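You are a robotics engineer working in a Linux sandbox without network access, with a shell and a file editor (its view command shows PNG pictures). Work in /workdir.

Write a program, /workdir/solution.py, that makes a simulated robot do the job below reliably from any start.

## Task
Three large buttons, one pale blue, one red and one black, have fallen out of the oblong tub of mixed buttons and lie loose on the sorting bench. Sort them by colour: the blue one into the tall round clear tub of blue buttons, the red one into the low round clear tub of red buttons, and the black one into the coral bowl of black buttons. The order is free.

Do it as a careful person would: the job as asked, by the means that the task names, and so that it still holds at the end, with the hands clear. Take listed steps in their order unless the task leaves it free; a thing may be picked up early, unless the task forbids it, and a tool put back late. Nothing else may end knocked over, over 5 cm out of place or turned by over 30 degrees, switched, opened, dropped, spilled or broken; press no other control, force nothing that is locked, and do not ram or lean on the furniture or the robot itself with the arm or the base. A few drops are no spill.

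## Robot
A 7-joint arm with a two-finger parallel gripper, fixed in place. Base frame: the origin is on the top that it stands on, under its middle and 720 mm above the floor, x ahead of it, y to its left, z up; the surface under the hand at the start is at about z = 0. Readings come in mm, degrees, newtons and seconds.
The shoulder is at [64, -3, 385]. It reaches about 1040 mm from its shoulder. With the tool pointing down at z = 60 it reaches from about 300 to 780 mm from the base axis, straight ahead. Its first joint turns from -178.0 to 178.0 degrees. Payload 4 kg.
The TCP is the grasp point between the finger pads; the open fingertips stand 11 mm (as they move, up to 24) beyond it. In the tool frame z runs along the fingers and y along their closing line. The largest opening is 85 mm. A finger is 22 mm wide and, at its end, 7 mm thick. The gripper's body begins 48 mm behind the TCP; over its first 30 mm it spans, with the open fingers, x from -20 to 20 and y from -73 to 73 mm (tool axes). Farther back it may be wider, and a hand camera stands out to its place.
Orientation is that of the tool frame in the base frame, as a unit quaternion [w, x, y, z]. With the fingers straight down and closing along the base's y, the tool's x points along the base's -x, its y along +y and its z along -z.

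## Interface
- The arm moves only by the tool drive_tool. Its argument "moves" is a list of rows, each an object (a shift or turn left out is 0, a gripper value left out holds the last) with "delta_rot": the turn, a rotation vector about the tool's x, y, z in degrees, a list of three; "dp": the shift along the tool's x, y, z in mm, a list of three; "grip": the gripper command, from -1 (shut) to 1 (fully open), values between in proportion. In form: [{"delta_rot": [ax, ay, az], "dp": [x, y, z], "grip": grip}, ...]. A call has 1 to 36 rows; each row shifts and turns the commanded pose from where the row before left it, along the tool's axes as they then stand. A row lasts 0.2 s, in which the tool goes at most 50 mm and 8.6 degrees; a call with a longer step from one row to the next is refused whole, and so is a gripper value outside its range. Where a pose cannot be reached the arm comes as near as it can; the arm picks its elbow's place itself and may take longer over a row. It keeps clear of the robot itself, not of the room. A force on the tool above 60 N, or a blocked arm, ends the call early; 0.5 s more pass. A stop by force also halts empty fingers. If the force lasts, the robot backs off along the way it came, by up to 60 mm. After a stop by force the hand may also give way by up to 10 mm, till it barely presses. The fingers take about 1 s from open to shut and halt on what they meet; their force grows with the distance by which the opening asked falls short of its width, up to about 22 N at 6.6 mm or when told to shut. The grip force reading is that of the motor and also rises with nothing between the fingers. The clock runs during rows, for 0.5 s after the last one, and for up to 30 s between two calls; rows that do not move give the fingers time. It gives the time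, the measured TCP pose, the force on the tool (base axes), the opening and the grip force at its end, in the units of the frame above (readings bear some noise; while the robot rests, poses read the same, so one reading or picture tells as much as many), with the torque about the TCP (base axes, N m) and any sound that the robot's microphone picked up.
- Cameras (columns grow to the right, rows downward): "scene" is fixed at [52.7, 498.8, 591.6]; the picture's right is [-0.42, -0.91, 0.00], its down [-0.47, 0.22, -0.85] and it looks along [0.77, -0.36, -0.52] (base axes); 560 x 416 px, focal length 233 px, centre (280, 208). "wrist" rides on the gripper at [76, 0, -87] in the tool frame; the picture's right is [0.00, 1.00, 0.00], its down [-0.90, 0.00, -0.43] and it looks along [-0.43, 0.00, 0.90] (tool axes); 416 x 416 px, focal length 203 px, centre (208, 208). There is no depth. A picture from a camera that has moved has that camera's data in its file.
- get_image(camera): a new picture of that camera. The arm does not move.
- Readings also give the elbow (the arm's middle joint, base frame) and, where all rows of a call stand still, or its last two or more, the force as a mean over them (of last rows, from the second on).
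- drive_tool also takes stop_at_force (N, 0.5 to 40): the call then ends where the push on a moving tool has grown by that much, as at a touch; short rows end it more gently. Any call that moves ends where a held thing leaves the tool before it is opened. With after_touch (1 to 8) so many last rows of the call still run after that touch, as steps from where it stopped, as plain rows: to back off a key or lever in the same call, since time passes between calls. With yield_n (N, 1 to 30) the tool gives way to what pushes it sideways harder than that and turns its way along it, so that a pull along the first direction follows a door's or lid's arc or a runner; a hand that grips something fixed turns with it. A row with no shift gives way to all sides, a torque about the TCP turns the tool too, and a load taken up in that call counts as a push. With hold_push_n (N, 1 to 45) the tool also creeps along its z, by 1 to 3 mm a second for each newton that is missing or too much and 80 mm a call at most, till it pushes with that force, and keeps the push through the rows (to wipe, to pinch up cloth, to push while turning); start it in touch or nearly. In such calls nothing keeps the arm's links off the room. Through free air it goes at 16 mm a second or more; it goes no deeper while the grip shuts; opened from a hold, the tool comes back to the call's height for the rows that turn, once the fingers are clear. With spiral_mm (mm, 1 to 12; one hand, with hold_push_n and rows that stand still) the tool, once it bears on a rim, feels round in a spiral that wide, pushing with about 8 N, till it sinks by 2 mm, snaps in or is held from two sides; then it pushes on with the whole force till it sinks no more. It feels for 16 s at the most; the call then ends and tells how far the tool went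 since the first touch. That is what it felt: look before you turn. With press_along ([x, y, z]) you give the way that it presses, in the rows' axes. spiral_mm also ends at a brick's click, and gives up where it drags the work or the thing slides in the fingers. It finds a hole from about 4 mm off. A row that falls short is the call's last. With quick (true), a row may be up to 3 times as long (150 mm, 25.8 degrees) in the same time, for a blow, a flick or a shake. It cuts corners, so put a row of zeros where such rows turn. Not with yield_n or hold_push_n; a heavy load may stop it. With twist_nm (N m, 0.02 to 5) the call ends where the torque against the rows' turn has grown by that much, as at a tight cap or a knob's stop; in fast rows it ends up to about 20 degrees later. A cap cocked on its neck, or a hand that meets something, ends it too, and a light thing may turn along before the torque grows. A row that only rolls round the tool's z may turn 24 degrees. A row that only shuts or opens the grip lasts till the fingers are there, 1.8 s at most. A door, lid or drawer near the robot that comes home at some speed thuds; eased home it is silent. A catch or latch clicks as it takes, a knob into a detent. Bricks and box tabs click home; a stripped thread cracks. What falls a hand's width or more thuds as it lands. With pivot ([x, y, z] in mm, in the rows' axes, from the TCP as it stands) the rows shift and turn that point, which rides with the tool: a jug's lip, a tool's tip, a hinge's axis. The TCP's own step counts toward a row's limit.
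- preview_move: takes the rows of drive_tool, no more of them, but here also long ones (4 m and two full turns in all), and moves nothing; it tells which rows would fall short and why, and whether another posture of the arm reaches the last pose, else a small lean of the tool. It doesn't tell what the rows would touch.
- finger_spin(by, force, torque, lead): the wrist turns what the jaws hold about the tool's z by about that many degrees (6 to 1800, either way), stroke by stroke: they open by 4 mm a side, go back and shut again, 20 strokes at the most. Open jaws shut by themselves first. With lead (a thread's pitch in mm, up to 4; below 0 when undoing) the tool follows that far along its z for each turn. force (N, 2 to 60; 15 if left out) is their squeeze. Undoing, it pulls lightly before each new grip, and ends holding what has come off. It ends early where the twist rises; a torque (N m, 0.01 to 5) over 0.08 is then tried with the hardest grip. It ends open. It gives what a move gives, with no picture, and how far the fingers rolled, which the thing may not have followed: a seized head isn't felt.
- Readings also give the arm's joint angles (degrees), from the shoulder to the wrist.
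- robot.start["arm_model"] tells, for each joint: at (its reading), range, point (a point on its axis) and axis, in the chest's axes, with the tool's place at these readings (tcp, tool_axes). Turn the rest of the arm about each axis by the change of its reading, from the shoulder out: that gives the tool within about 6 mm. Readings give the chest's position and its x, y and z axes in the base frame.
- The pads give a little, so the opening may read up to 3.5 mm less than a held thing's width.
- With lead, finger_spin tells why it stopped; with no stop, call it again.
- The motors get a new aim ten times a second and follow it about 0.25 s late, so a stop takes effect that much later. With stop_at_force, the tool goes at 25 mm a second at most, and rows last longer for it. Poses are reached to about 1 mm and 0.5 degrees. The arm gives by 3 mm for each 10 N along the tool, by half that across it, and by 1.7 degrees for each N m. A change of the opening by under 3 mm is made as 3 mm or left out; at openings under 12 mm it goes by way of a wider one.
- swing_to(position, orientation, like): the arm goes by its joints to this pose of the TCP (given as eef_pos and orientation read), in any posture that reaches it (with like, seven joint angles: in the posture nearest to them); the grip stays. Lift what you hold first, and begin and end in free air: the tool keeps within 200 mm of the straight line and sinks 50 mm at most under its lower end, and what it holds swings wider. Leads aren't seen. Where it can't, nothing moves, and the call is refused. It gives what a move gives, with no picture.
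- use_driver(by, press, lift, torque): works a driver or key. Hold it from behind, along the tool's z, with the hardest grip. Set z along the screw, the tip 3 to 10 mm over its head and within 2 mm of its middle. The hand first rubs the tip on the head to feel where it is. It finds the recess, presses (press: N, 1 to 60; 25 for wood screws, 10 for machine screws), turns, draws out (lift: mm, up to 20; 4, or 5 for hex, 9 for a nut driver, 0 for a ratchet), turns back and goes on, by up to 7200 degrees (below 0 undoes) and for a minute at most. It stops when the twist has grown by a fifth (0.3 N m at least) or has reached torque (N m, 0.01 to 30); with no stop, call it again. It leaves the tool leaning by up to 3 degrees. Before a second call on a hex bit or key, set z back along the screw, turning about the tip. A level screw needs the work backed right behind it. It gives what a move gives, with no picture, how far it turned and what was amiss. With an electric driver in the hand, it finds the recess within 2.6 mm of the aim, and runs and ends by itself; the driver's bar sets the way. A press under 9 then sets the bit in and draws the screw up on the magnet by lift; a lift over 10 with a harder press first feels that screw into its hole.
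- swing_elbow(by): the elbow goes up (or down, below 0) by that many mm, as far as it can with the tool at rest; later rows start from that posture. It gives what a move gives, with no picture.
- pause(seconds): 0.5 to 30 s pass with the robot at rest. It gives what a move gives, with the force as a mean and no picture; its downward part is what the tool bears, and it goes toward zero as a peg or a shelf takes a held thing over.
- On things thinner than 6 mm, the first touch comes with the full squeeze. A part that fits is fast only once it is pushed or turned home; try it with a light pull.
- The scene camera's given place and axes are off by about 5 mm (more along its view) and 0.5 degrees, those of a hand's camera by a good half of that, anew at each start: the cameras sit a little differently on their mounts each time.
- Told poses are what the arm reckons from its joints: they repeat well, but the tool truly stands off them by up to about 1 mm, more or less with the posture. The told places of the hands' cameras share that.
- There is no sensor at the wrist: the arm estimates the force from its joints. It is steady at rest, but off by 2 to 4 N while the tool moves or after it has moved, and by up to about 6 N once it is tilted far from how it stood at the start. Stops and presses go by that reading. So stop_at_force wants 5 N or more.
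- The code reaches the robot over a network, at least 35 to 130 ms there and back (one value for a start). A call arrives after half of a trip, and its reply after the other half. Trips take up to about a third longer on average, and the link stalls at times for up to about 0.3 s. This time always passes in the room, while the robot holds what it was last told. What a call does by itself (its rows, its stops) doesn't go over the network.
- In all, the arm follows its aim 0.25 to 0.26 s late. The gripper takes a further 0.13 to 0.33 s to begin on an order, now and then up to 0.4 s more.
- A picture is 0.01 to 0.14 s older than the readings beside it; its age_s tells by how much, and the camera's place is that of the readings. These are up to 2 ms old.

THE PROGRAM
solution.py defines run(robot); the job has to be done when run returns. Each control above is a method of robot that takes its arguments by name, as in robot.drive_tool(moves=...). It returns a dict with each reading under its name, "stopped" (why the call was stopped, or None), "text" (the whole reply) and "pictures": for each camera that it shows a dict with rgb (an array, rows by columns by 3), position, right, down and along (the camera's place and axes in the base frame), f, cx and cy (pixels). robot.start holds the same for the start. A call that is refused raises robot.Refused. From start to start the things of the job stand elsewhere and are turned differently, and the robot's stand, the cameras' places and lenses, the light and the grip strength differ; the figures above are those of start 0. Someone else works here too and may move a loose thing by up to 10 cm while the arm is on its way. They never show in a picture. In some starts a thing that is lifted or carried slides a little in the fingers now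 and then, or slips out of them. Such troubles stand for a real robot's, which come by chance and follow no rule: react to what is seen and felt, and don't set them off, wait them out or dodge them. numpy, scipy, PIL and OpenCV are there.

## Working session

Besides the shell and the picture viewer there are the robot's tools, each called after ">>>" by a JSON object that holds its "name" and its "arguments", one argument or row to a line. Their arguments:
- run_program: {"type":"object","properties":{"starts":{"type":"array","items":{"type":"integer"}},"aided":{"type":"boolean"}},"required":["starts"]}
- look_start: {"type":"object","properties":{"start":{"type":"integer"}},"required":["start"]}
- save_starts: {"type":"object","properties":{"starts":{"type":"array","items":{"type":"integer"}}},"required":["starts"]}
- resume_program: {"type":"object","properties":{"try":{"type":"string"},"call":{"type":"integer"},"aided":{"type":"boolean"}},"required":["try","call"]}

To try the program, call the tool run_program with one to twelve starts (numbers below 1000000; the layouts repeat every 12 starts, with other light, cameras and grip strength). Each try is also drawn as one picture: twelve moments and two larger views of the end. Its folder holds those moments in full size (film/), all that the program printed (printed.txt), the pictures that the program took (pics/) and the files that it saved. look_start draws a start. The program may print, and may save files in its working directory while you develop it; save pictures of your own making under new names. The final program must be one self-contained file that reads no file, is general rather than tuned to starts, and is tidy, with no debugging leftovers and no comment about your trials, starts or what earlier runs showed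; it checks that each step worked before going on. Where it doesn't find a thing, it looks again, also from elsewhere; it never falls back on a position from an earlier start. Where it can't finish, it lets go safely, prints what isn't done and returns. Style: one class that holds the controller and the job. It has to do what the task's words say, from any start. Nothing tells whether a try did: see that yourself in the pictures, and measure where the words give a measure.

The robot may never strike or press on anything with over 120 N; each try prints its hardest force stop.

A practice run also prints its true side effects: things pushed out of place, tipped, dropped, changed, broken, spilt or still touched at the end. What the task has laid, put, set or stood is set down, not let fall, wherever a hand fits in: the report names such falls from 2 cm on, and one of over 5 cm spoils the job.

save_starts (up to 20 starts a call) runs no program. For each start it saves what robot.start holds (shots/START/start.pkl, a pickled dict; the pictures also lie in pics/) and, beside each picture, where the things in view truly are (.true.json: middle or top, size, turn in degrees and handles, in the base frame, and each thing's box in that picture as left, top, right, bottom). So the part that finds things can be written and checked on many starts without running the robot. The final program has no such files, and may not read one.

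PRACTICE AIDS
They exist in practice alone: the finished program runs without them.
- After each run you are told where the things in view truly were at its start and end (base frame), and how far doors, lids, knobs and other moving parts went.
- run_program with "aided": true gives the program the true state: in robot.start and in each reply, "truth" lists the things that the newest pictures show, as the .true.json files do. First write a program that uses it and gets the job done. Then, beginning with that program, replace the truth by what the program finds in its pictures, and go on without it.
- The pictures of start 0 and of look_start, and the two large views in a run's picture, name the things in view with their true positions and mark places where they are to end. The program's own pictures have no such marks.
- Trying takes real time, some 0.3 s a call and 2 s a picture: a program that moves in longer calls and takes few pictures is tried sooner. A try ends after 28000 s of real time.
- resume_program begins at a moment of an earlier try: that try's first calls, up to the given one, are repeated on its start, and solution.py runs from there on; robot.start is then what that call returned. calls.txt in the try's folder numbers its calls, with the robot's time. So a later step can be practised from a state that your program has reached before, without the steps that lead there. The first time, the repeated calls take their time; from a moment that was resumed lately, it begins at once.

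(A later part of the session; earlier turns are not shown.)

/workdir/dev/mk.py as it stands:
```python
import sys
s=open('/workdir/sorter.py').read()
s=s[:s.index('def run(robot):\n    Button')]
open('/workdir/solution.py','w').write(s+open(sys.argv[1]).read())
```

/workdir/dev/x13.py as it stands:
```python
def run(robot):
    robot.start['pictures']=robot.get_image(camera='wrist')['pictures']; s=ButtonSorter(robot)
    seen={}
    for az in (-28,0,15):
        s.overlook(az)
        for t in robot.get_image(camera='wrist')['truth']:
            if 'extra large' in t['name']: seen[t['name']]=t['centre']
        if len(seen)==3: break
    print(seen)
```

View /workdir/runs/037_start112/film.png

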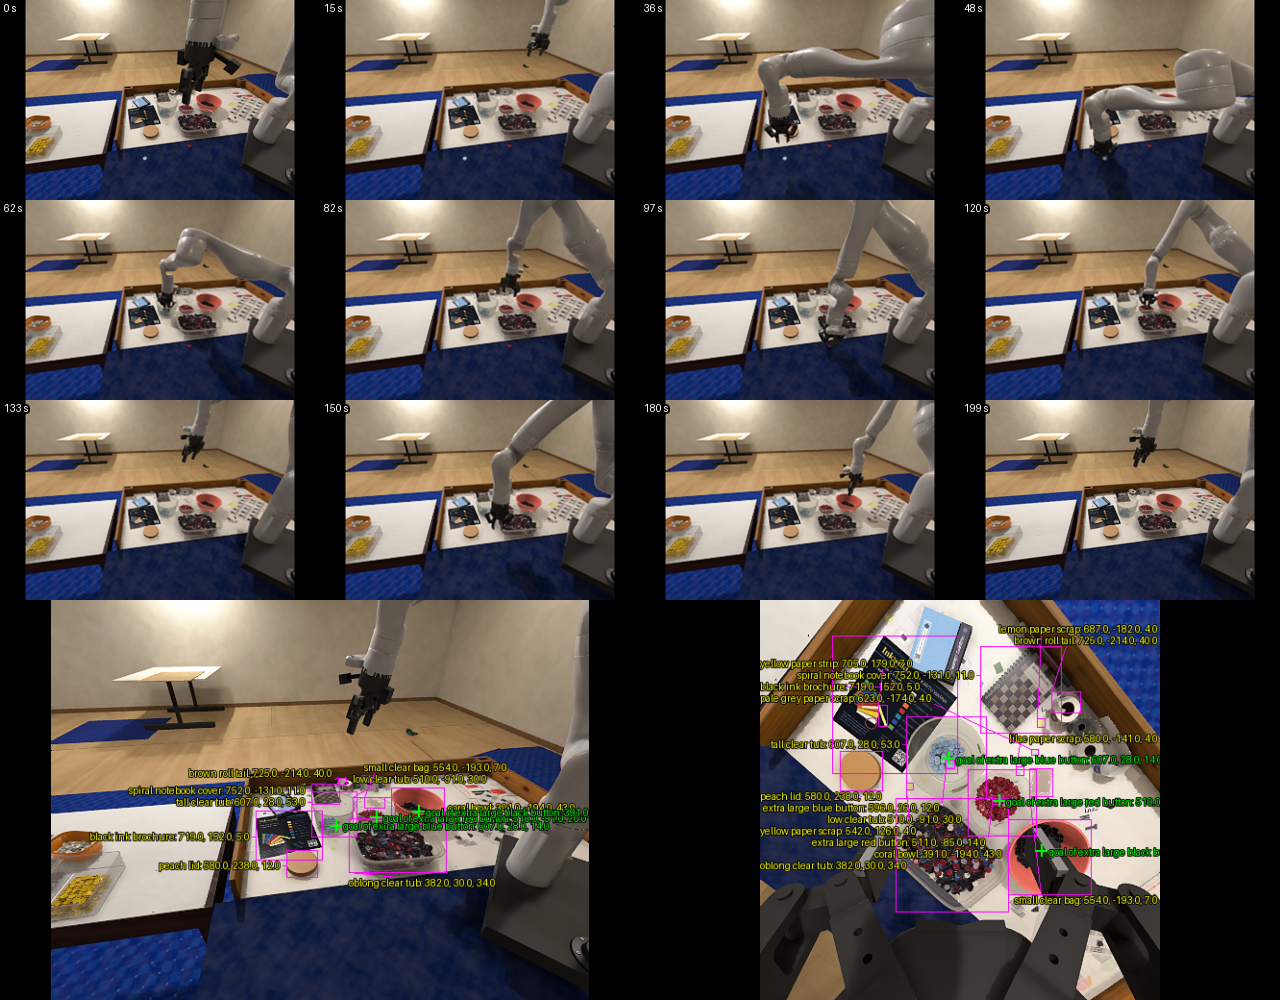

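>>> {"name": "resume_program", "arguments": {
  "try": "037_start112",
  "call": 99,
  "aided": true
}}

```text
start 112: the program ran to its end; ended at 201 s after 3 calls; force stops 0; side effects: none; picture: runs/038_start112/film.png
truly, at the start (base frame, mm): extra large blue button middle [498.0, 386.0, 2.0], turned 149.0 degrees; tall clear tub middle [607.0, 28.0, 53.0], turned -135.0 degrees; extra large red button middle [351.0, 190.0, 2.0], turned -146.0 degrees; low clear tub middle [510.0, -91.0, 30.0], turned -135.0 degrees; extra large black button middle [414.0, 232.0, 2.0], turned 130.0 degrees; coral bowl middle [391.0, -194.0, 43.0], turned -135.0 degrees
truly, at the end (base frame, mm): extra large blue button middle [596.0, 26.0, 12.0], turned 108.0 degrees; tall clear tub middle [607.0, 28.0, 53.0], turned -135.0 degrees; extra large red button middle [511.0, -85.0, 14.0], turned -160.0 degrees; low clear tub middle [510.0, -91.0, 30.0], turned -135.0 degrees; extra large black button middle [392.0, -192.0, 32.0], turned -179.0 degrees; coral bowl middle [391.0, -194.0, 43.0], turned -135.0 degrees; small clear bag middle [554.0, -193.0, 7.0]; cut-out letter middle [504.0, -299.0, 6.0], its own corners [[515.0, -280.0, 7.0], [486.0, -286.0, 4.0], [492.0, -318.0, 4.0], [521.0, -312.0, 7.0]], 100% lying open; black roll tail middle [668.0, -275.0, 40.0], its own corners [[661.0, -255.0, 50.0], [693.0, -263.0, 6.0], [691.0, -252.0, 28.0], [651.0, -258.0, 73.0]], 19% lying open; white sticker roll middle [624.0, -288.0, 17.0], turned -135.0 degrees; letter backing sheet middle [438.0, -328.0, 5.0], its own corners [[494.0, -290.0, 5.0], [372.0, -318.0, 4.0], [383.0, -366.0, 4.0], [505.0, -338.0, 5.0]], 100% lying open; lilac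 paper scrap middle [580.0, -141.0, 4.0], its own corners [[584.0, -132.0, 4.0], [570.0, -140.0, 4.0], [576.0, -150.0, 4.0], [590.0, -142.0, 4.0]], 100% lying open; torn-off sticker strip middle [617.0, -347.0, 18.0], its own corners [[611.0, -337.0, 4.0], [696.0, -315.0, 4.0], [696.0, -315.0, 31.0], [611.0, -337.0, 31.0]], 15% lying open; pale grey paper scrap middle [623.0, -174.0, 4.0], its own corners [[619.0, -165.0, 4.0], [615.0, -179.0, 4.0], [627.0, -182.0, 4.0], [631.0, -168.0, 4.0]], 100% lying open; black sticker roll middle [674.0, -263.0, 17.0], turned -135.0 degrees; brown roll tail middle [725.0, -214.0, 40.0], its own corners [[728.0, -248.0, 6.0], [701.0, -212.0, 50.0], [699.0, -202.0, 73.0], [719.0, -254.0, 29.0]], 20% lying open
truly, parts that move: spiral notebook cover turns from 0 (shut) to 178 (open) degrees: -0 at the start, -0 to -0 on the way, -0 at the end
{'extra large blue button': [596.0, 26.0, 12.0], 'extra large red button': [511.0, -85.0, 14.0], 'extra large black button': [392.0, -192.0, 32.0]}
```

```bash
cd /workdir && cp sorter.py solution.py && cmp sorter.py solution.py && echo same
```

```text
same
```

>>> {"name": "run_program", "arguments": {
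  "starts": [118,119,120,121,122,123]
}}

```text
start 118: the program ran to its end; ended at 201 s after 99 calls; force stops 0; side effects: none; picture: runs/039_start118/film.png
truly, at the start (base frame, mm): extra large blue button middle [509.0, 371.0, 2.0], turned -37.0 degrees; tall clear tub middle [677.0, 28.0, 53.0], turned -135.0 degrees; extra large red button middle [379.0, 235.0, 2.0], turned -9.0 degrees; low clear tub middle [581.0, -90.0, 30.0], turned -135.0 degrees; extra large black button middle [465.0, 233.0, 2.0], turned 92.0 degrees; coral bowl middle [462.0, -194.0, 43.0], turned -135.0 degrees; oblong clear tub middle [453.0, 30.0, 34.0], turned -137.0 degrees; yellow paper scrap middle [629.0, 90.0, 4.0], its own corners [[633.0, 98.0, 4.0], [620.0, 92.0, 4.0], [625.0, 81.0, 4.0], [638.0, 88.0, 4.0]], 100% lying open; yellow paper scrap middle [613.0, 126.0, 4.0], its own corners [[609.0, 135.0, 4.0], [605.0, 120.0, 4.0], [617.0, 117.0, 4.0], [621.0, 132.0, 4.0]], 100% lying open; small clear bag middle [625.0, -193.0, 7.0]; pale grey paper scrap middle [694.0, -173.0, 4.0], its own corners [[690.0, -165.0, 4.0], [686.0, -179.0, 4.0], [698.0, -182.0, 4.0], [701.0, -168.0, 4.0]], 100% lying open; peach lid middle [650.0, 238.0, 12.0], turned -135.0 degrees; black ink brochure middle [790.0, 152.0, 5.0], its own corners [[767.0, 297.0, 4.0], [644.0, 142.0, 4.0], [812.0, 8.0, 5.0], [936.0, 163.0, 5.0]], 100% lying open; yellow paper strip middle [775.0, 179.0, 7.0], its own corners [[796.0, 188.0, 6.0], [753.0, 175.0, 7.0], [754.0, 170.0, 7.0], [798.0, 183.0, 5.0]], 100% lying open; cut-out letter middle [574.0, -299.0, 6.0], its own corners [[586.0, -280.0, 7.0], [557.0, -286.0, 4.0], [563.0, -318.0, 4.0], [592.0, -312.0, 7.0]],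 100% lying open; spiral notebook cover middle [823.0, -131.0, 11.0], turned to -0.0 degrees (shut 0.0, open 178.0)
truly, at the end (base frame, mm): extra large blue button middle [670.0, 26.0, 12.0], turned -69.0 degrees; tall clear tub middle [677.0, 28.0, 53.0], turned -135.0 degrees; extra large red button middle [584.0, -85.0, 14.0], turned -76.0 degrees; low clear tub middle [581.0, -90.0, 30.0], turned -135.0 degrees; extra large black button middle [459.0, -191.0, 32.0], turned 158.0 degrees; coral bowl middle [462.0, -194.0, 43.0], turned -135.0 degrees; oblong clear tub middle [453.0, 30.0, 34.0], turned -137.0 degrees; small blue button middle [681.0, 15.0, 9.0], turned -50.0 degrees; small blue button middle [678.0, 56.0, 12.0], turned -100.0 degrees; small blue button middle [685.0, 0.0, 9.0], turned -70.0 degrees; small blue button middle [675.0, 69.0, 12.0], turned -69.0 degrees; small blue button middle [698.0, 36.0, 12.0], turned -82.0 degrees; small blue button middle [702.0, 22.0, 12.0], turned -130.0 degrees; small blue button middle [695.0, 52.0, 12.0], turned -107.0 degrees; small blue button middle [698.0, -2.0, 9.0], turned -61.0 degrees; yellow paper scrap middle [613.0, 126.0, 4.0], its own corners [[609.0, 135.0, 4.0], [605.0, 120.0, 4.0], [617.0, 117.0, 4.0], [621.0, 132.0, 4.0]], 100% lying open
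truly, parts that move: spiral notebook cover turns from 0 (shut) to 178 (open) degrees: -0 at the start, -0 to -0 on the way, -0 at the end; small catalogue cover turns from 0 (shut) to 178 (open) degrees: -0 at the start, -0 to -0 on the way, -0 at the end
gripped the blue button at [509. 371.]
set it down in the tall tub
gripped the red button at [379. 235.]
set it down in the low tub
gripped the black button at [465. 234.]
set it down in the coral bowl
blue button: in the tall tub
red button: in the low tub
black button: in the coral bowl

start 119: the program ran to its end; ended at 202 s after 100 calls; force stops 0; side effects: none; picture: runs/039_start119/film.png
truly, at the start (base frame, mm): extra large blue button middle [445.0, 377.0, 2.0], turned -118.0 degrees; tall clear tub middle [642.0, -7.0, 53.0], turned -135.0 degrees; low clear tub middle [545.0, -126.0, 30.0], turned -135.0 degrees; extra large black button middle [508.0, 245.0, 2.0], turned -46.0 degrees; coral bowl middle [427.0, -229.0, 43.0], turned -135.0 degrees; oblong clear tub middle [417.0, -6.0, 34.0], turned -137.0 degrees; lilac paper scrap middle [615.0, -176.0, 4.0], its own corners [[619.0, -167.0, 4.0], [605.0, -175.0, 4.0], [611.0, -185.0, 4.0], [625.0, -177.0, 4.0]], 100% lying open; yellow paper scrap middle [593.0, 54.0, 4.0], its own corners [[598.0, 63.0, 4.0], [584.0, 57.0, 4.0], [589.0, 46.0, 4.0], [603.0, 52.0, 4.0]], 100% lying open; small clear bag middle [589.0, -228.0, 7.0]; yellow paper scrap middle [578.0, 91.0, 4.0], its own corners [[574.0, 99.0, 4.0], [570.0, 85.0, 4.0], [581.0, 82.0, 4.0], [585.0, 96.0, 4.0]], 100% lying open; pale grey paper scrap middle [658.0, -209.0, 4.0], its own corners [[654.0, -200.0, 4.0], [651.0, -214.0, 4.0], [662.0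, -217.0, 4.0], [666.0, -204.0, 4.0]], 100% lying open; brown roll tail middle [760.0, -249.0, 40.0], its own corners [[763.0, -284.0, 6.0], [736.0, -248.0, 50.0], [735.0, -238.0, 73.0], [754.0, -289.0, 29.0]], 20% lying open; black roll tail middle [704.0, -310.0, 40.0], its own corners [[696.0, -290.0, 50.0], [729.0, -298.0, 6.0], [726.0, -288.0, 28.0], [686.0, -293.0, 73.0]], 19% lying open; spiral notebook cover middle [787.0, -166.0, 11.0], turned to -0.0 degrees (shut 0.0, open 178.0); cut-out letter middle [539.0, -334.0, 6.0], its own corners [[550.0, -316.0, 7.0], [521.0, -322.0, 4.0], [528.0, -353.0, 4.0], [557.0, -347.0, 7.0]], 100% lying open; spiral notebook middle [787.0, -166.0, 7.0], turned -135.0 degrees
truly, at the end (base frame, mm): extra large blue button middle [641.0, -7.0, 14.0], turned -167.0 degrees; tall clear tub middle [642.0, -7.0, 53.0], turned -135.0 degrees; extra large red button middle [545.0, -120.0, 14.0], turned 150.0 degrees; low clear tub middle [545.0, -126.0, 30.0], turned -135.0 degrees; extra large black button middle [421.0, -230.0, 31.0], turned 106.0 degrees; coral bowl middle [427.0, -229.0, 43.0], turned -135.0 degrees; oblong clear tub middle [417.0, -6.0, 34.0], turned -137.0 degrees; small blue button middle [666.0, -13.0, 12.0], turned -130.0 degrees; yellow paper scrap middle [578.0, 91.0, 4.0], its own corners [[574.0, 99.0, 4.0], [570.0, 85.0, 4.0], [581.0, 82.0, 4.0], [585.0, 96.0, 4.0]], 100% lying open; small blue button middle [681.0, -17.0, 12.0], turned -52.0 degrees; lilac paper scrap middle [615.0, -176.0, 4.0], its own corners [[619.0, -167.0, 4.0], [605.0, -175.0, 4.0], [611.0, -185.0, 4.0], [625.0, -177.0, 4.0]], 100% lying open; peach lid middle [615.0, 202.0, 12.0], turned -135.0 degrees; small clear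 bag middle [589.0, -228.0, 7.0]; yellow paper strip middle [740.0, 143.0, 7.0], its own corners [[761.0, 153.0, 6.0], [717.0, 139.0, 7.0], [719.0, 134.0, 7.0], [763.0, 148.0, 5.0]], 100% lying open; black ink brochure middle [754.0, 117.0, 5.0], its own corners [[732.0, 261.0, 4.0], [609.0, 107.0, 4.0], [777.0, -28.0, 5.0], [900.0, 127.0, 5.0]], 100% lying open; pale grey paper scrap middle [658.0, -209.0, 4.0], its own corners [[654.0, -200.0, 4.0], [651.0, -214.0, 4.0], [662.0, -217.0, 4.0], [666.0, -204.0, 4.0]], 100% lying open
truly, parts that move: spiral notebook cover turns from 0 (shut) to 178 (open) degrees: -0 at the start, -0 to -0 on the way, -0 at the end; large catalogue cover turns from 0 (shut) to 178 (open) degrees: -0 at the start, -0 to -0 on the way, -0 at the end
gripped the blue button at [445. 377.]
set it down in the tall tub
gripped the red button at [319. 274.]
set it down in the low tub
gripped the black button at [508. 246.]
set it down in the coral bowl
blue button: in the tall tub
red button: in the low tub
black button: in the coral bowl

start 120: the program ran to its end; ended at 188 s after 99 calls; force stops 0; side effects: none; picture: runs/039_start120/film.png
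truly, at the start (base frame, mm): extra large blue button middle [537.0, 401.0, 2.0], turned -155.0 degrees; tall clear tub middle [607.0, 28.0, 53.0], turned -135.0 degrees; extra large red button middle [332.0, 233.0, 2.0], turned -135.0 degrees; low clear tub middle [510.0, -91.0, 30.0], turned -135.0 degrees; extra large black button middle [399.0, 228.0, 2.0], turned -37.0 degrees; coral bowl middle [391.0, -194.0, 43.0], turned -135.0 degrees; oblong clear tub middle [382.0, 30.0, 34.0], turned -137.0 degrees; yellow paper scrap middle [542.0, 126.0, 4.0], its own corners [[538.0, 135.0, 4.0], [535.0, 120.0, 4.0], [546.0, 117.0, 4.0], [550.0, 131.0, 4.0]], 100% lying open; small clear bag middle [554.0, -193.0, 7.0]
truly, at the end (base frame, mm): extra large blue button middle [600.0, 26.0, 12.0], turned 168.0 degrees; tall clear tub middle [607.0, 28.0, 53.0], turned -135.0 degrees; extra large red button middle [512.0, -86.0, 14.0], turned -139.0 degrees; low clear tub middle [510.0, -91.0, 30.0], turned -135.0 degrees; coral bowl middle [391.0, -194.0, 43.0], turned -135.0 degrees; small blue button middle [641.0, 33.0, 12.0], turned -114.0 degrees; small blue button middle [646.0, 18.0, 12.0], turned -52.0 degrees; oblong clear tub middle [382.0, 30.0, 34.0], turned -137.0 degrees; yellow paper scrap middle [542.0, 126.0, 4.0], its own corners [[538.0, 135.0, 4.0], [535.0, 120.0, 4.0], [546.0, 117.0, 4.0], [550.0, 131.0, 4.0]], 100% lying open; lilac paper scrap middle [580.0, -141.0, 4.0], its own corners [[584.0, -132.0, 4.0], [570.0, -140.0, 4.0], [576.0, -150.0, 4.0], [590.0, -142.0, 4.0]], 100% lying open; pale grey paper scrap middle [623.0, -174.0, 4.0], its own corners [[619.0, -165.0, 4.0], [615.0, -179.0, 4.0], [627.0, -182.0, 4.0], [631.0, -168.0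, 4.0]], 100% lying open; small clear bag middle [554.0, -193.0, 7.0]; peach lid middle [580.0, 238.0, 12.0], turned -135.0 degrees; black ink brochure middle [719.0, 152.0, 5.0], its own corners [[697.0, 296.0, 4.0], [573.0, 142.0, 4.0], [741.0, 8.0, 5.0], [865.0, 162.0, 5.0]], 100% lying open; brown roll tail middle [725.0, -214.0, 40.0], its own corners [[728.0, -248.0, 6.0], [701.0, -212.0, 50.0], [699.0, -202.0, 73.0], [719.0, -254.0, 29.0]], 20% lying open; lemon paper scrap middle [687.0, -182.0, 4.0], its own corners [[683.0, -173.0, 4.0], [677.0, -181.0, 4.0], [692.0, -192.0, 4.0], [698.0, -183.0, 4.0]], 100% lying open
truly, parts that move: spiral notebook cover turns from 0 (shut) to 178 (open) degrees: -0 at the start, -0 to -0 on the way, -0 at the end
gripped the blue button at [537. 400.]
set it down in the tall tub
gripped the red button at [332. 233.]
set it down in the low tub
gripped the black button at [398. 227.]
set it down in the coral bowl
blue button: in the tall tub
red button: in the low tub
black button: in the coral bowl

start 121: the program ran to its end; ended at 201 s after 99 calls; force stops 0; side effects: none; picture: runs/039_start121/film.png
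truly, at the start (base frame, mm): extra large blue button middle [564.0, 348.0, 2.0], turned -38.0 degrees; tall clear tub middle [677.0, 28.0, 53.0], turned -135.0 degrees; extra large red button middle [431.0, 224.0, 2.0], turned 173.0 degrees; low clear tub middle [581.0, -90.0, 30.0], turned -135.0 degrees; extra large black button middle [496.0, 233.0, 2.0], turned 180.0 degrees; coral bowl middle [462.0, -194.0, 43.0], turned -135.0 degrees; oblong clear tub middle [453.0, 30.0, 34.0], turned -137.0 degrees; yellow paper scrap middle [613.0, 126.0, 4.0], its own corners [[609.0, 135.0, 4.0], [605.0, 120.0, 4.0], [617.0, 117.0, 4.0], [621.0, 132.0, 4.0]], 100% lying open; peach lid middle [650.0, 238.0, 12.0], turned -135.0 degrees; black ink brochure middle [790.0, 152.0, 5.0], its own corners [[767.0, 297.0, 4.0], [644.0, 142.0, 4.0], [812.0, 8.0, 5.0], [936.0, 163.0, 5.0]], 100% lying open
truly, at the end (base frame, mm): extra large blue button middle [675.0, 28.0, 13.0], turned -74.0 degrees; tall clear tub middle [677.0, 28.0, 53.0], turned -135.0 degrees; extra large red button middle [585.0, -83.0, 14.0], turned 102.0 degrees; low clear tub middle [581.0, -90.0, 30.0], turned -135.0 degrees; extra large black button middle [467.0, -194.0, 31.0], turned -147.0 degrees; coral bowl middle [462.0, -194.0, 43.0], turned -135.0 degrees; oblong clear tub middle [453.0, 30.0, 34.0], turned -137.0 degrees; small blue button middle [694.0, 11.0, 9.0], turned -78.0 degrees; small blue button middle [698.0, -2.0, 9.0], turned -61.0 degrees; yellow paper scrap middle [613.0, 126.0, 4.0], its own corners [[609.0, 135.0, 4.0], [605.0, 120.0, 4.0], [617.0, 117.0, 4.0], [621.0, 132.0, 4.0]], 100% lying open; small blue button middle [716.0, 18.0, 12.0], turned -52.0 degrees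; small blue button middle [705.0, 63.0, 12.0], turned -95.0 degrees; small blue button middle [724.0, 44.0, 9.0], turned -79.0 degrees; lilac paper scrap middle [650.0, -141.0, 4.0], its own corners [[654.0, -132.0, 4.0], [640.0, -140.0, 4.0], [646.0, -150.0, 4.0], [660.0, -142.0, 4.0]], 100% lying open; small clear bag middle [625.0, -193.0, 7.0]; pale grey paper scrap middle [694.0, -173.0, 4.0], its own corners [[690.0, -165.0, 4.0], [686.0, -179.0, 4.0], [698.0, -182.0, 4.0], [701.0, -168.0, 4.0]], 100% lying open
truly, parts that move: spiral notebook cover turns from 0 (shut) to 178 (open) degrees: -0 at the start, -0 to -0 on the way, -0 at the end; small catalogue cover turns from 0 (shut) to 178 (open) degrees: -0 at the start, -0 to -0 on the way, -0 at the end
gripped the blue button at [565. 347.]
set it down in the tall tub
gripped the red button at [432. 223.]
set it down in the low tub
gripped the black button at [496. 232.]
set it down in the coral bowl
blue button: in the tall tub
red button: in the low tub
black button: in the coral bowl

start 122: the program ran to its end; ended at 233 s after 115 calls; force stops 0; side effects: none; picture: runs/039_start122/film.png
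truly, at the start (base frame, mm): extra large blue button middle [547.0, 309.0, 2.0], turned 42.0 degrees; tall clear tub middle [677.0, 28.0, 53.0], turned -135.0 degrees; extra large red button middle [437.0, 207.0, 2.0], turned 114.0 degrees; low clear tub middle [581.0, -90.0, 30.0], turned -135.0 degrees; extra large black button middle [578.0, 198.0, 6.0], turned 9.0 degrees; coral bowl middle [462.0, -194.0, 43.0], turned -135.0 degrees; oblong clear tub middle [453.0, 30.0, 34.0], turned -137.0 degrees; small clear bag middle [625.0, -193.0, 7.0]; yellow paper scrap middle [629.0, 90.0, 4.0], its own corners [[633.0, 98.0, 4.0], [620.0, 92.0, 4.0], [625.0, 81.0, 4.0], [638.0, 88.0, 4.0]], 100% lying open; yellow paper scrap middle [613.0, 126.0, 4.0], its own corners [[609.0, 135.0, 4.0], [605.0, 120.0, 4.0], [617.0, 117.0, 4.0], [621.0, 132.0, 4.0]], 100% lying open; cut-out letter middle [574.0, -299.0, 6.0], its own corners [[586.0, -280.0, 7.0], [557.0, -286.0, 4.0], [563.0, -318.0, 4.0], [592.0, -312.0, 7.0]], 100% lying open; black roll tail middle [739.0, -275.0, 40.0], its own corners [[731.0, -254.0, 50.0], [764.0, -263.0, 6.0], [761.0, -252.0, 28.0], [721.0, -258.0, 73.0]], 19% lying open; brown roll tail middle [796.0, -214.0, 40.0], its own corners [[799.0, -248.0, 6.0], [771.0, -212.0, 50.0], [770.0, -202.0, 73.0], [790.0, -253.0, 29.0]], 20% lying open; white sticker roll middle [694.0, -288.0, 17.0], turned -135.0 degrees; letter backing sheet middle [509.0, -328.0, 5.0], its own corners [[564.0, -289.0, 5.0], [443.0, -318.0, 4.0], [454.0, -366.0, 4.0], [576.0, -338.0, 5.0]], 100% lying open; black sticker roll middle [744.0, -263.0, 17.0], turned -135.0 degrees
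truly, at the end (base frame, mm): extra large blue button middle [675.0, 28.0, 13.0], turned 35.0 degrees; tall clear tub middle [677.0, 28.0, 53.0], turned -135.0 degrees; extra large red button middle [581.0, -85.0, 14.0], turned 41.0 degrees; low clear tub middle [581.0, -90.0, 30.0], turned -135.0 degrees; extra large black button middle [473.0, -195.0, 31.0], turned -97.0 degrees; coral bowl middle [462.0, -194.0, 43.0], turned -135.0 degrees; oblong clear tub middle [453.0, 30.0, 34.0], turned -137.0 degrees; small blue button middle [681.0, 15.0, 9.0], turned -50.0 degrees; small blue button middle [685.0, 0.0, 9.0], turned -70.0 degrees; small blue button middle [675.0, 69.0, 12.0], turned -69.0 degrees; small blue button middle [698.0, 36.0, 12.0], turned -82.0 degrees; small blue button middle [689.0, 67.0, 12.0], turned -54.0 degrees; small blue button middle [698.0, -2.0, 9.0], turned -61.0 degrees; yellow paper scrap middle [613.0, 126.0, 4.0], its own corners [[609.0, 135.0, 4.0], [605.0, 120.0, 4.0], [617.0, 117.0, 4.0], [621.0, 132.0, 4.0]], 100% lying open; small blue button middle [708.0, 8.0, 9.0], turned -134.0 degrees; small blue button middle [724.0, 44.0, 9.0], turned -79.0 degrees
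truly, parts that move: small catalogue cover turns from 0 (shut) to 178 (open) degrees: -0 at the start, -0 to -0 on the way, -0 at the end; spiral notebook cover turns from 0 (shut) to 178 (open) degrees: -0 at the start, -0 to -0 on the way, -0 at the end; large catalogue cover turns from 0 (shut) to 178 (open) degrees: -0 at the start, -0 to -0 on the way, -0 at the end
gripped the blue button at [546. 309.]
set it down in the tall tub
gripped the red button at [437. 206.]
set it down in the low tub
gripped the black button at [577. 198.]
lost it near [263. -47.]; looking for it
gripped the black button at [243. -29.]
set it down in the coral bowl
blue button: in the tall tub
red button: in the low tub
black button: in the coral bowl

start 123: the program ran to its end; ended at 202 s after 99 calls; force stops 0; side effects: none; picture: runs/039_start123/film.png
truly, at the start (base frame, mm): extra large blue button middle [426.0, 372.0, 2.0], turned -82.0 degrees; tall clear tub middle [677.0, 28.0, 53.0], turned -135.0 degrees; extra large red button middle [377.0, 294.0, 2.0], turned 14.0 degrees; low clear tub middle [581.0, -90.0, 30.0], turned -135.0 degrees; extra large black button middle [501.0, 274.0, 2.0], turned 70.0 degrees; coral bowl middle [462.0, -194.0, 43.0], turned -135.0 degrees; oblong clear tub middle [453.0, 30.0, 34.0], turned -137.0 degrees; yellow paper scrap middle [629.0, 90.0, 4.0], its own corners [[633.0, 98.0, 4.0], [620.0, 92.0, 4.0], [625.0, 81.0, 4.0], [638.0, 88.0, 4.0]], 100% lying open; yellow paper scrap middle [613.0, 126.0, 4.0], its own corners [[609.0, 135.0, 4.0], [605.0, 120.0, 4.0], [617.0, 117.0, 4.0], [621.0, 132.0, 4.0]], 100% lying open; lilac paper scrap middle [650.0, -141.0, 4.0], its own corners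 [[654.0, -132.0, 4.0], [640.0, -140.0, 4.0], [646.0, -150.0, 4.0], [660.0, -142.0, 4.0]], 100% lying open; small clear bag middle [625.0, -193.0, 7.0]; peach lid middle [650.0, 238.0, 12.0], turned -135.0 degrees; black ink brochure middle [790.0, 152.0, 5.0], its own corners [[767.0, 297.0, 4.0], [644.0, 142.0, 4.0], [812.0, 8.0, 5.0], [936.0, 163.0, 5.0]], 100% lying open; yellow paper strip middle [775.0, 179.0, 7.0], its own corners [[796.0, 188.0, 6.0], [753.0, 175.0, 7.0], [754.0, 170.0, 7.0], [798.0, 183.0, 5.0]], 100% lying open; brown roll tail middle [796.0, -214.0, 40.0], its own corners [[799.0, -248.0, 6.0], [771.0, -212.0, 50.0], [770.0, -202.0, 73.0], [790.0, -253.0, 29.0]], 20% lying open; cut-out letter middle [574.0, -299.0, 6.0], its own corners [[586.0, -280.0, 7.0], [557.0, -286.0, 4.0], [563.0, -318.0, 4.0], [592.0, -312.0, 7.0]], 100% lying open
truly, at the end (base frame, mm): extra large blue button middle [677.0, 29.0, 14.0], turned -129.0 degrees; tall clear tub middle [677.0, 28.0, 53.0], turned -135.0 degrees; extra large red button middle [580.0, -81.0, 12.0], turned -74.0 degrees; low clear tub middle [581.0, -90.0, 30.0], turned -135.0 degrees; extra large black button middle [456.0, -197.0, 31.0], turned 129.0 degrees; coral bowl middle [462.0, -194.0, 43.0], turned -135.0 degrees; oblong clear tub middle [453.0, 30.0, 34.0], turned -137.0 degrees; small blue button middle [647.0, 49.0, 9.0], turned -82.0 degrees; small blue button middle [671.0, 5.0, 9.0], turned -124.0 degrees; small blue button middle [678.0, 56.0, 12.0], turned -100.0 degrees; yellow paper scrap middle [629.0, 90.0, 4.0], its own corners [[633.0, 98.0, 4.0], [620.0, 92.0, 4.0], [625.0, 81.0, 4.0], [638.0, 88.0, 4.0]], 100% lying open; small blue button middle [685.0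, 0.0, 9.0], turned -70.0 degrees; small blue button middle [675.0, 69.0, 12.0], turned -69.0 degrees; small blue button middle [694.0, 11.0, 9.0], turned -78.0 degrees; small blue button middle [698.0, 36.0, 12.0], turned -82.0 degrees; small blue button middle [702.0, 22.0, 12.0], turned -130.0 degrees
truly, parts that move: spiral notebook cover turns from 0 (shut) to 178 (open) degrees: -0 at the start, -0 to -0 on the way, -0 at the end; small catalogue cover turns from 0 (shut) to 178 (open) degrees: -0 at the start, -0 to -0 on the way, -0 at the end; large catalogue cover turns from 0 (shut) to 178 (open) degrees: -0 at the start, -0 to -0 on the way, -0 at the end
gripped the blue button at [426. 371.]
set it down in the tall tub
gripped the red button at [377. 292.]
set it down in the low tub
gripped the black button at [501. 273.]
set it down in the coral bowl
blue button: in the tall tub
red button: in the low tub
black button: in the coral bowl
```

```bash
cd /workdir && tail -1 runs/039_start120/calls.txt && python3 dev/mk.py dev/x13.py
```

```text
99 187.7 s get_image
```

>>> {"name": "resume_program", "arguments": {
  "try": "039_start120",
  "call": 99,
  "aided": true
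}}

```text
start 120: the program ran to its end; ended at 190 s after 3 calls; force stops 0; side effects: none; picture: runs/040_start120/film.png
truly, at the start (base frame, mm): extra large blue button middle [537.0, 401.0, 2.0], turned -155.0 degrees; tall clear tub middle [607.0, 28.0, 53.0], turned -135.0 degrees; extra large red button middle [332.0, 233.0, 2.0], turned -135.0 degrees; low clear tub middle [510.0, -91.0, 30.0], turned -135.0 degrees; extra large black button middle [399.0, 228.0, 2.0], turned -37.0 degrees; coral bowl middle [391.0, -194.0, 43.0], turned -135.0 degrees; oblong clear tub middle [382.0, 30.0, 34.0], turned -137.0 degrees; yellow paper scrap middle [542.0, 126.0, 4.0], its own corners [[538.0, 135.0, 4.0], [535.0, 120.0, 4.0], [546.0, 117.0, 4.0], [550.0, 131.0, 4.0]], 100% lying open; small clear bag middle [554.0, -193.0, 7.0]
truly, at the end (base frame, mm): extra large blue button middle [600.0, 26.0, 12.0], turned 168.0 degrees; tall clear tub middle [607.0, 28.0, 53.0], turned -135.0 degrees; extra large red button middle [512.0, -86.0, 14.0], turned -139.0 degrees; low clear tub middle [510.0, -91.0, 30.0], turned -135.0 degrees; extra large black button middle [399.0, -184.0, 27.0], turned -29.0 degrees; coral bowl middle [391.0, -194.0, 43.0], turned -135.0 degrees; small clear bag middle [554.0, -193.0, 7.0]; cut-out letter middle [504.0, -299.0, 6.0], its own corners [[515.0, -280.0, 7.0], [486.0, -286.0, 4.0], [492.0, -318.0, 4.0], [521.0, -312.0, 7.0]], 100% lying open; black roll tail middle [668.0, -275.0, 40.0], its own corners [[661.0, -255.0, 50.0], [693.0, -263.0, 6.0], [691.0, -252.0, 28.0], [651.0, -258.0, 73.0]], 19% lying open; white sticker roll middle [624.0, -288.0, 17.0], turned -135.0 degrees;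 letter backing sheet middle [438.0, -328.0, 5.0], its own corners [[494.0, -290.0, 5.0], [372.0, -318.0, 4.0], [383.0, -366.0, 4.0], [505.0, -338.0, 5.0]], 100% lying open; lilac paper scrap middle [580.0, -141.0, 4.0], its own corners [[584.0, -132.0, 4.0], [570.0, -140.0, 4.0], [576.0, -150.0, 4.0], [590.0, -142.0, 4.0]], 100% lying open; torn-off sticker strip middle [617.0, -347.0, 18.0], its own corners [[611.0, -337.0, 4.0], [696.0, -315.0, 4.0], [696.0, -315.0, 31.0], [611.0, -337.0, 31.0]], 15% lying open; pale grey paper scrap middle [623.0, -174.0, 4.0], its own corners [[619.0, -165.0, 4.0], [615.0, -179.0, 4.0], [627.0, -182.0, 4.0], [631.0, -168.0, 4.0]], 100% lying open; black sticker roll middle [674.0, -263.0, 17.0], turned -135.0 degrees; brown roll tail middle [725.0, -214.0, 40.0], its own corners [[728.0, -248.0, 6.0], [701.0, -212.0, 50.0], [699.0, -202.0, 73.0], [719.0, -254.0, 29.0]], 20% lying open
truly, parts that move: spiral notebook cover turns from 0 (shut) to 178 (open) degrees: -0 at the start, -0 to -0 on the way, -0 at the end
{'extra large blue button': [600.0, 26.0, 12.0], 'extra large red button': [512.0, -86.0, 14.0], 'extra large black button': [399.0, -184.0, 27.0]}
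```

```bash
cd /workdir && cp sorter.py solution.py && cmp sorter.py solution.py && echo same
```

```text
same
```

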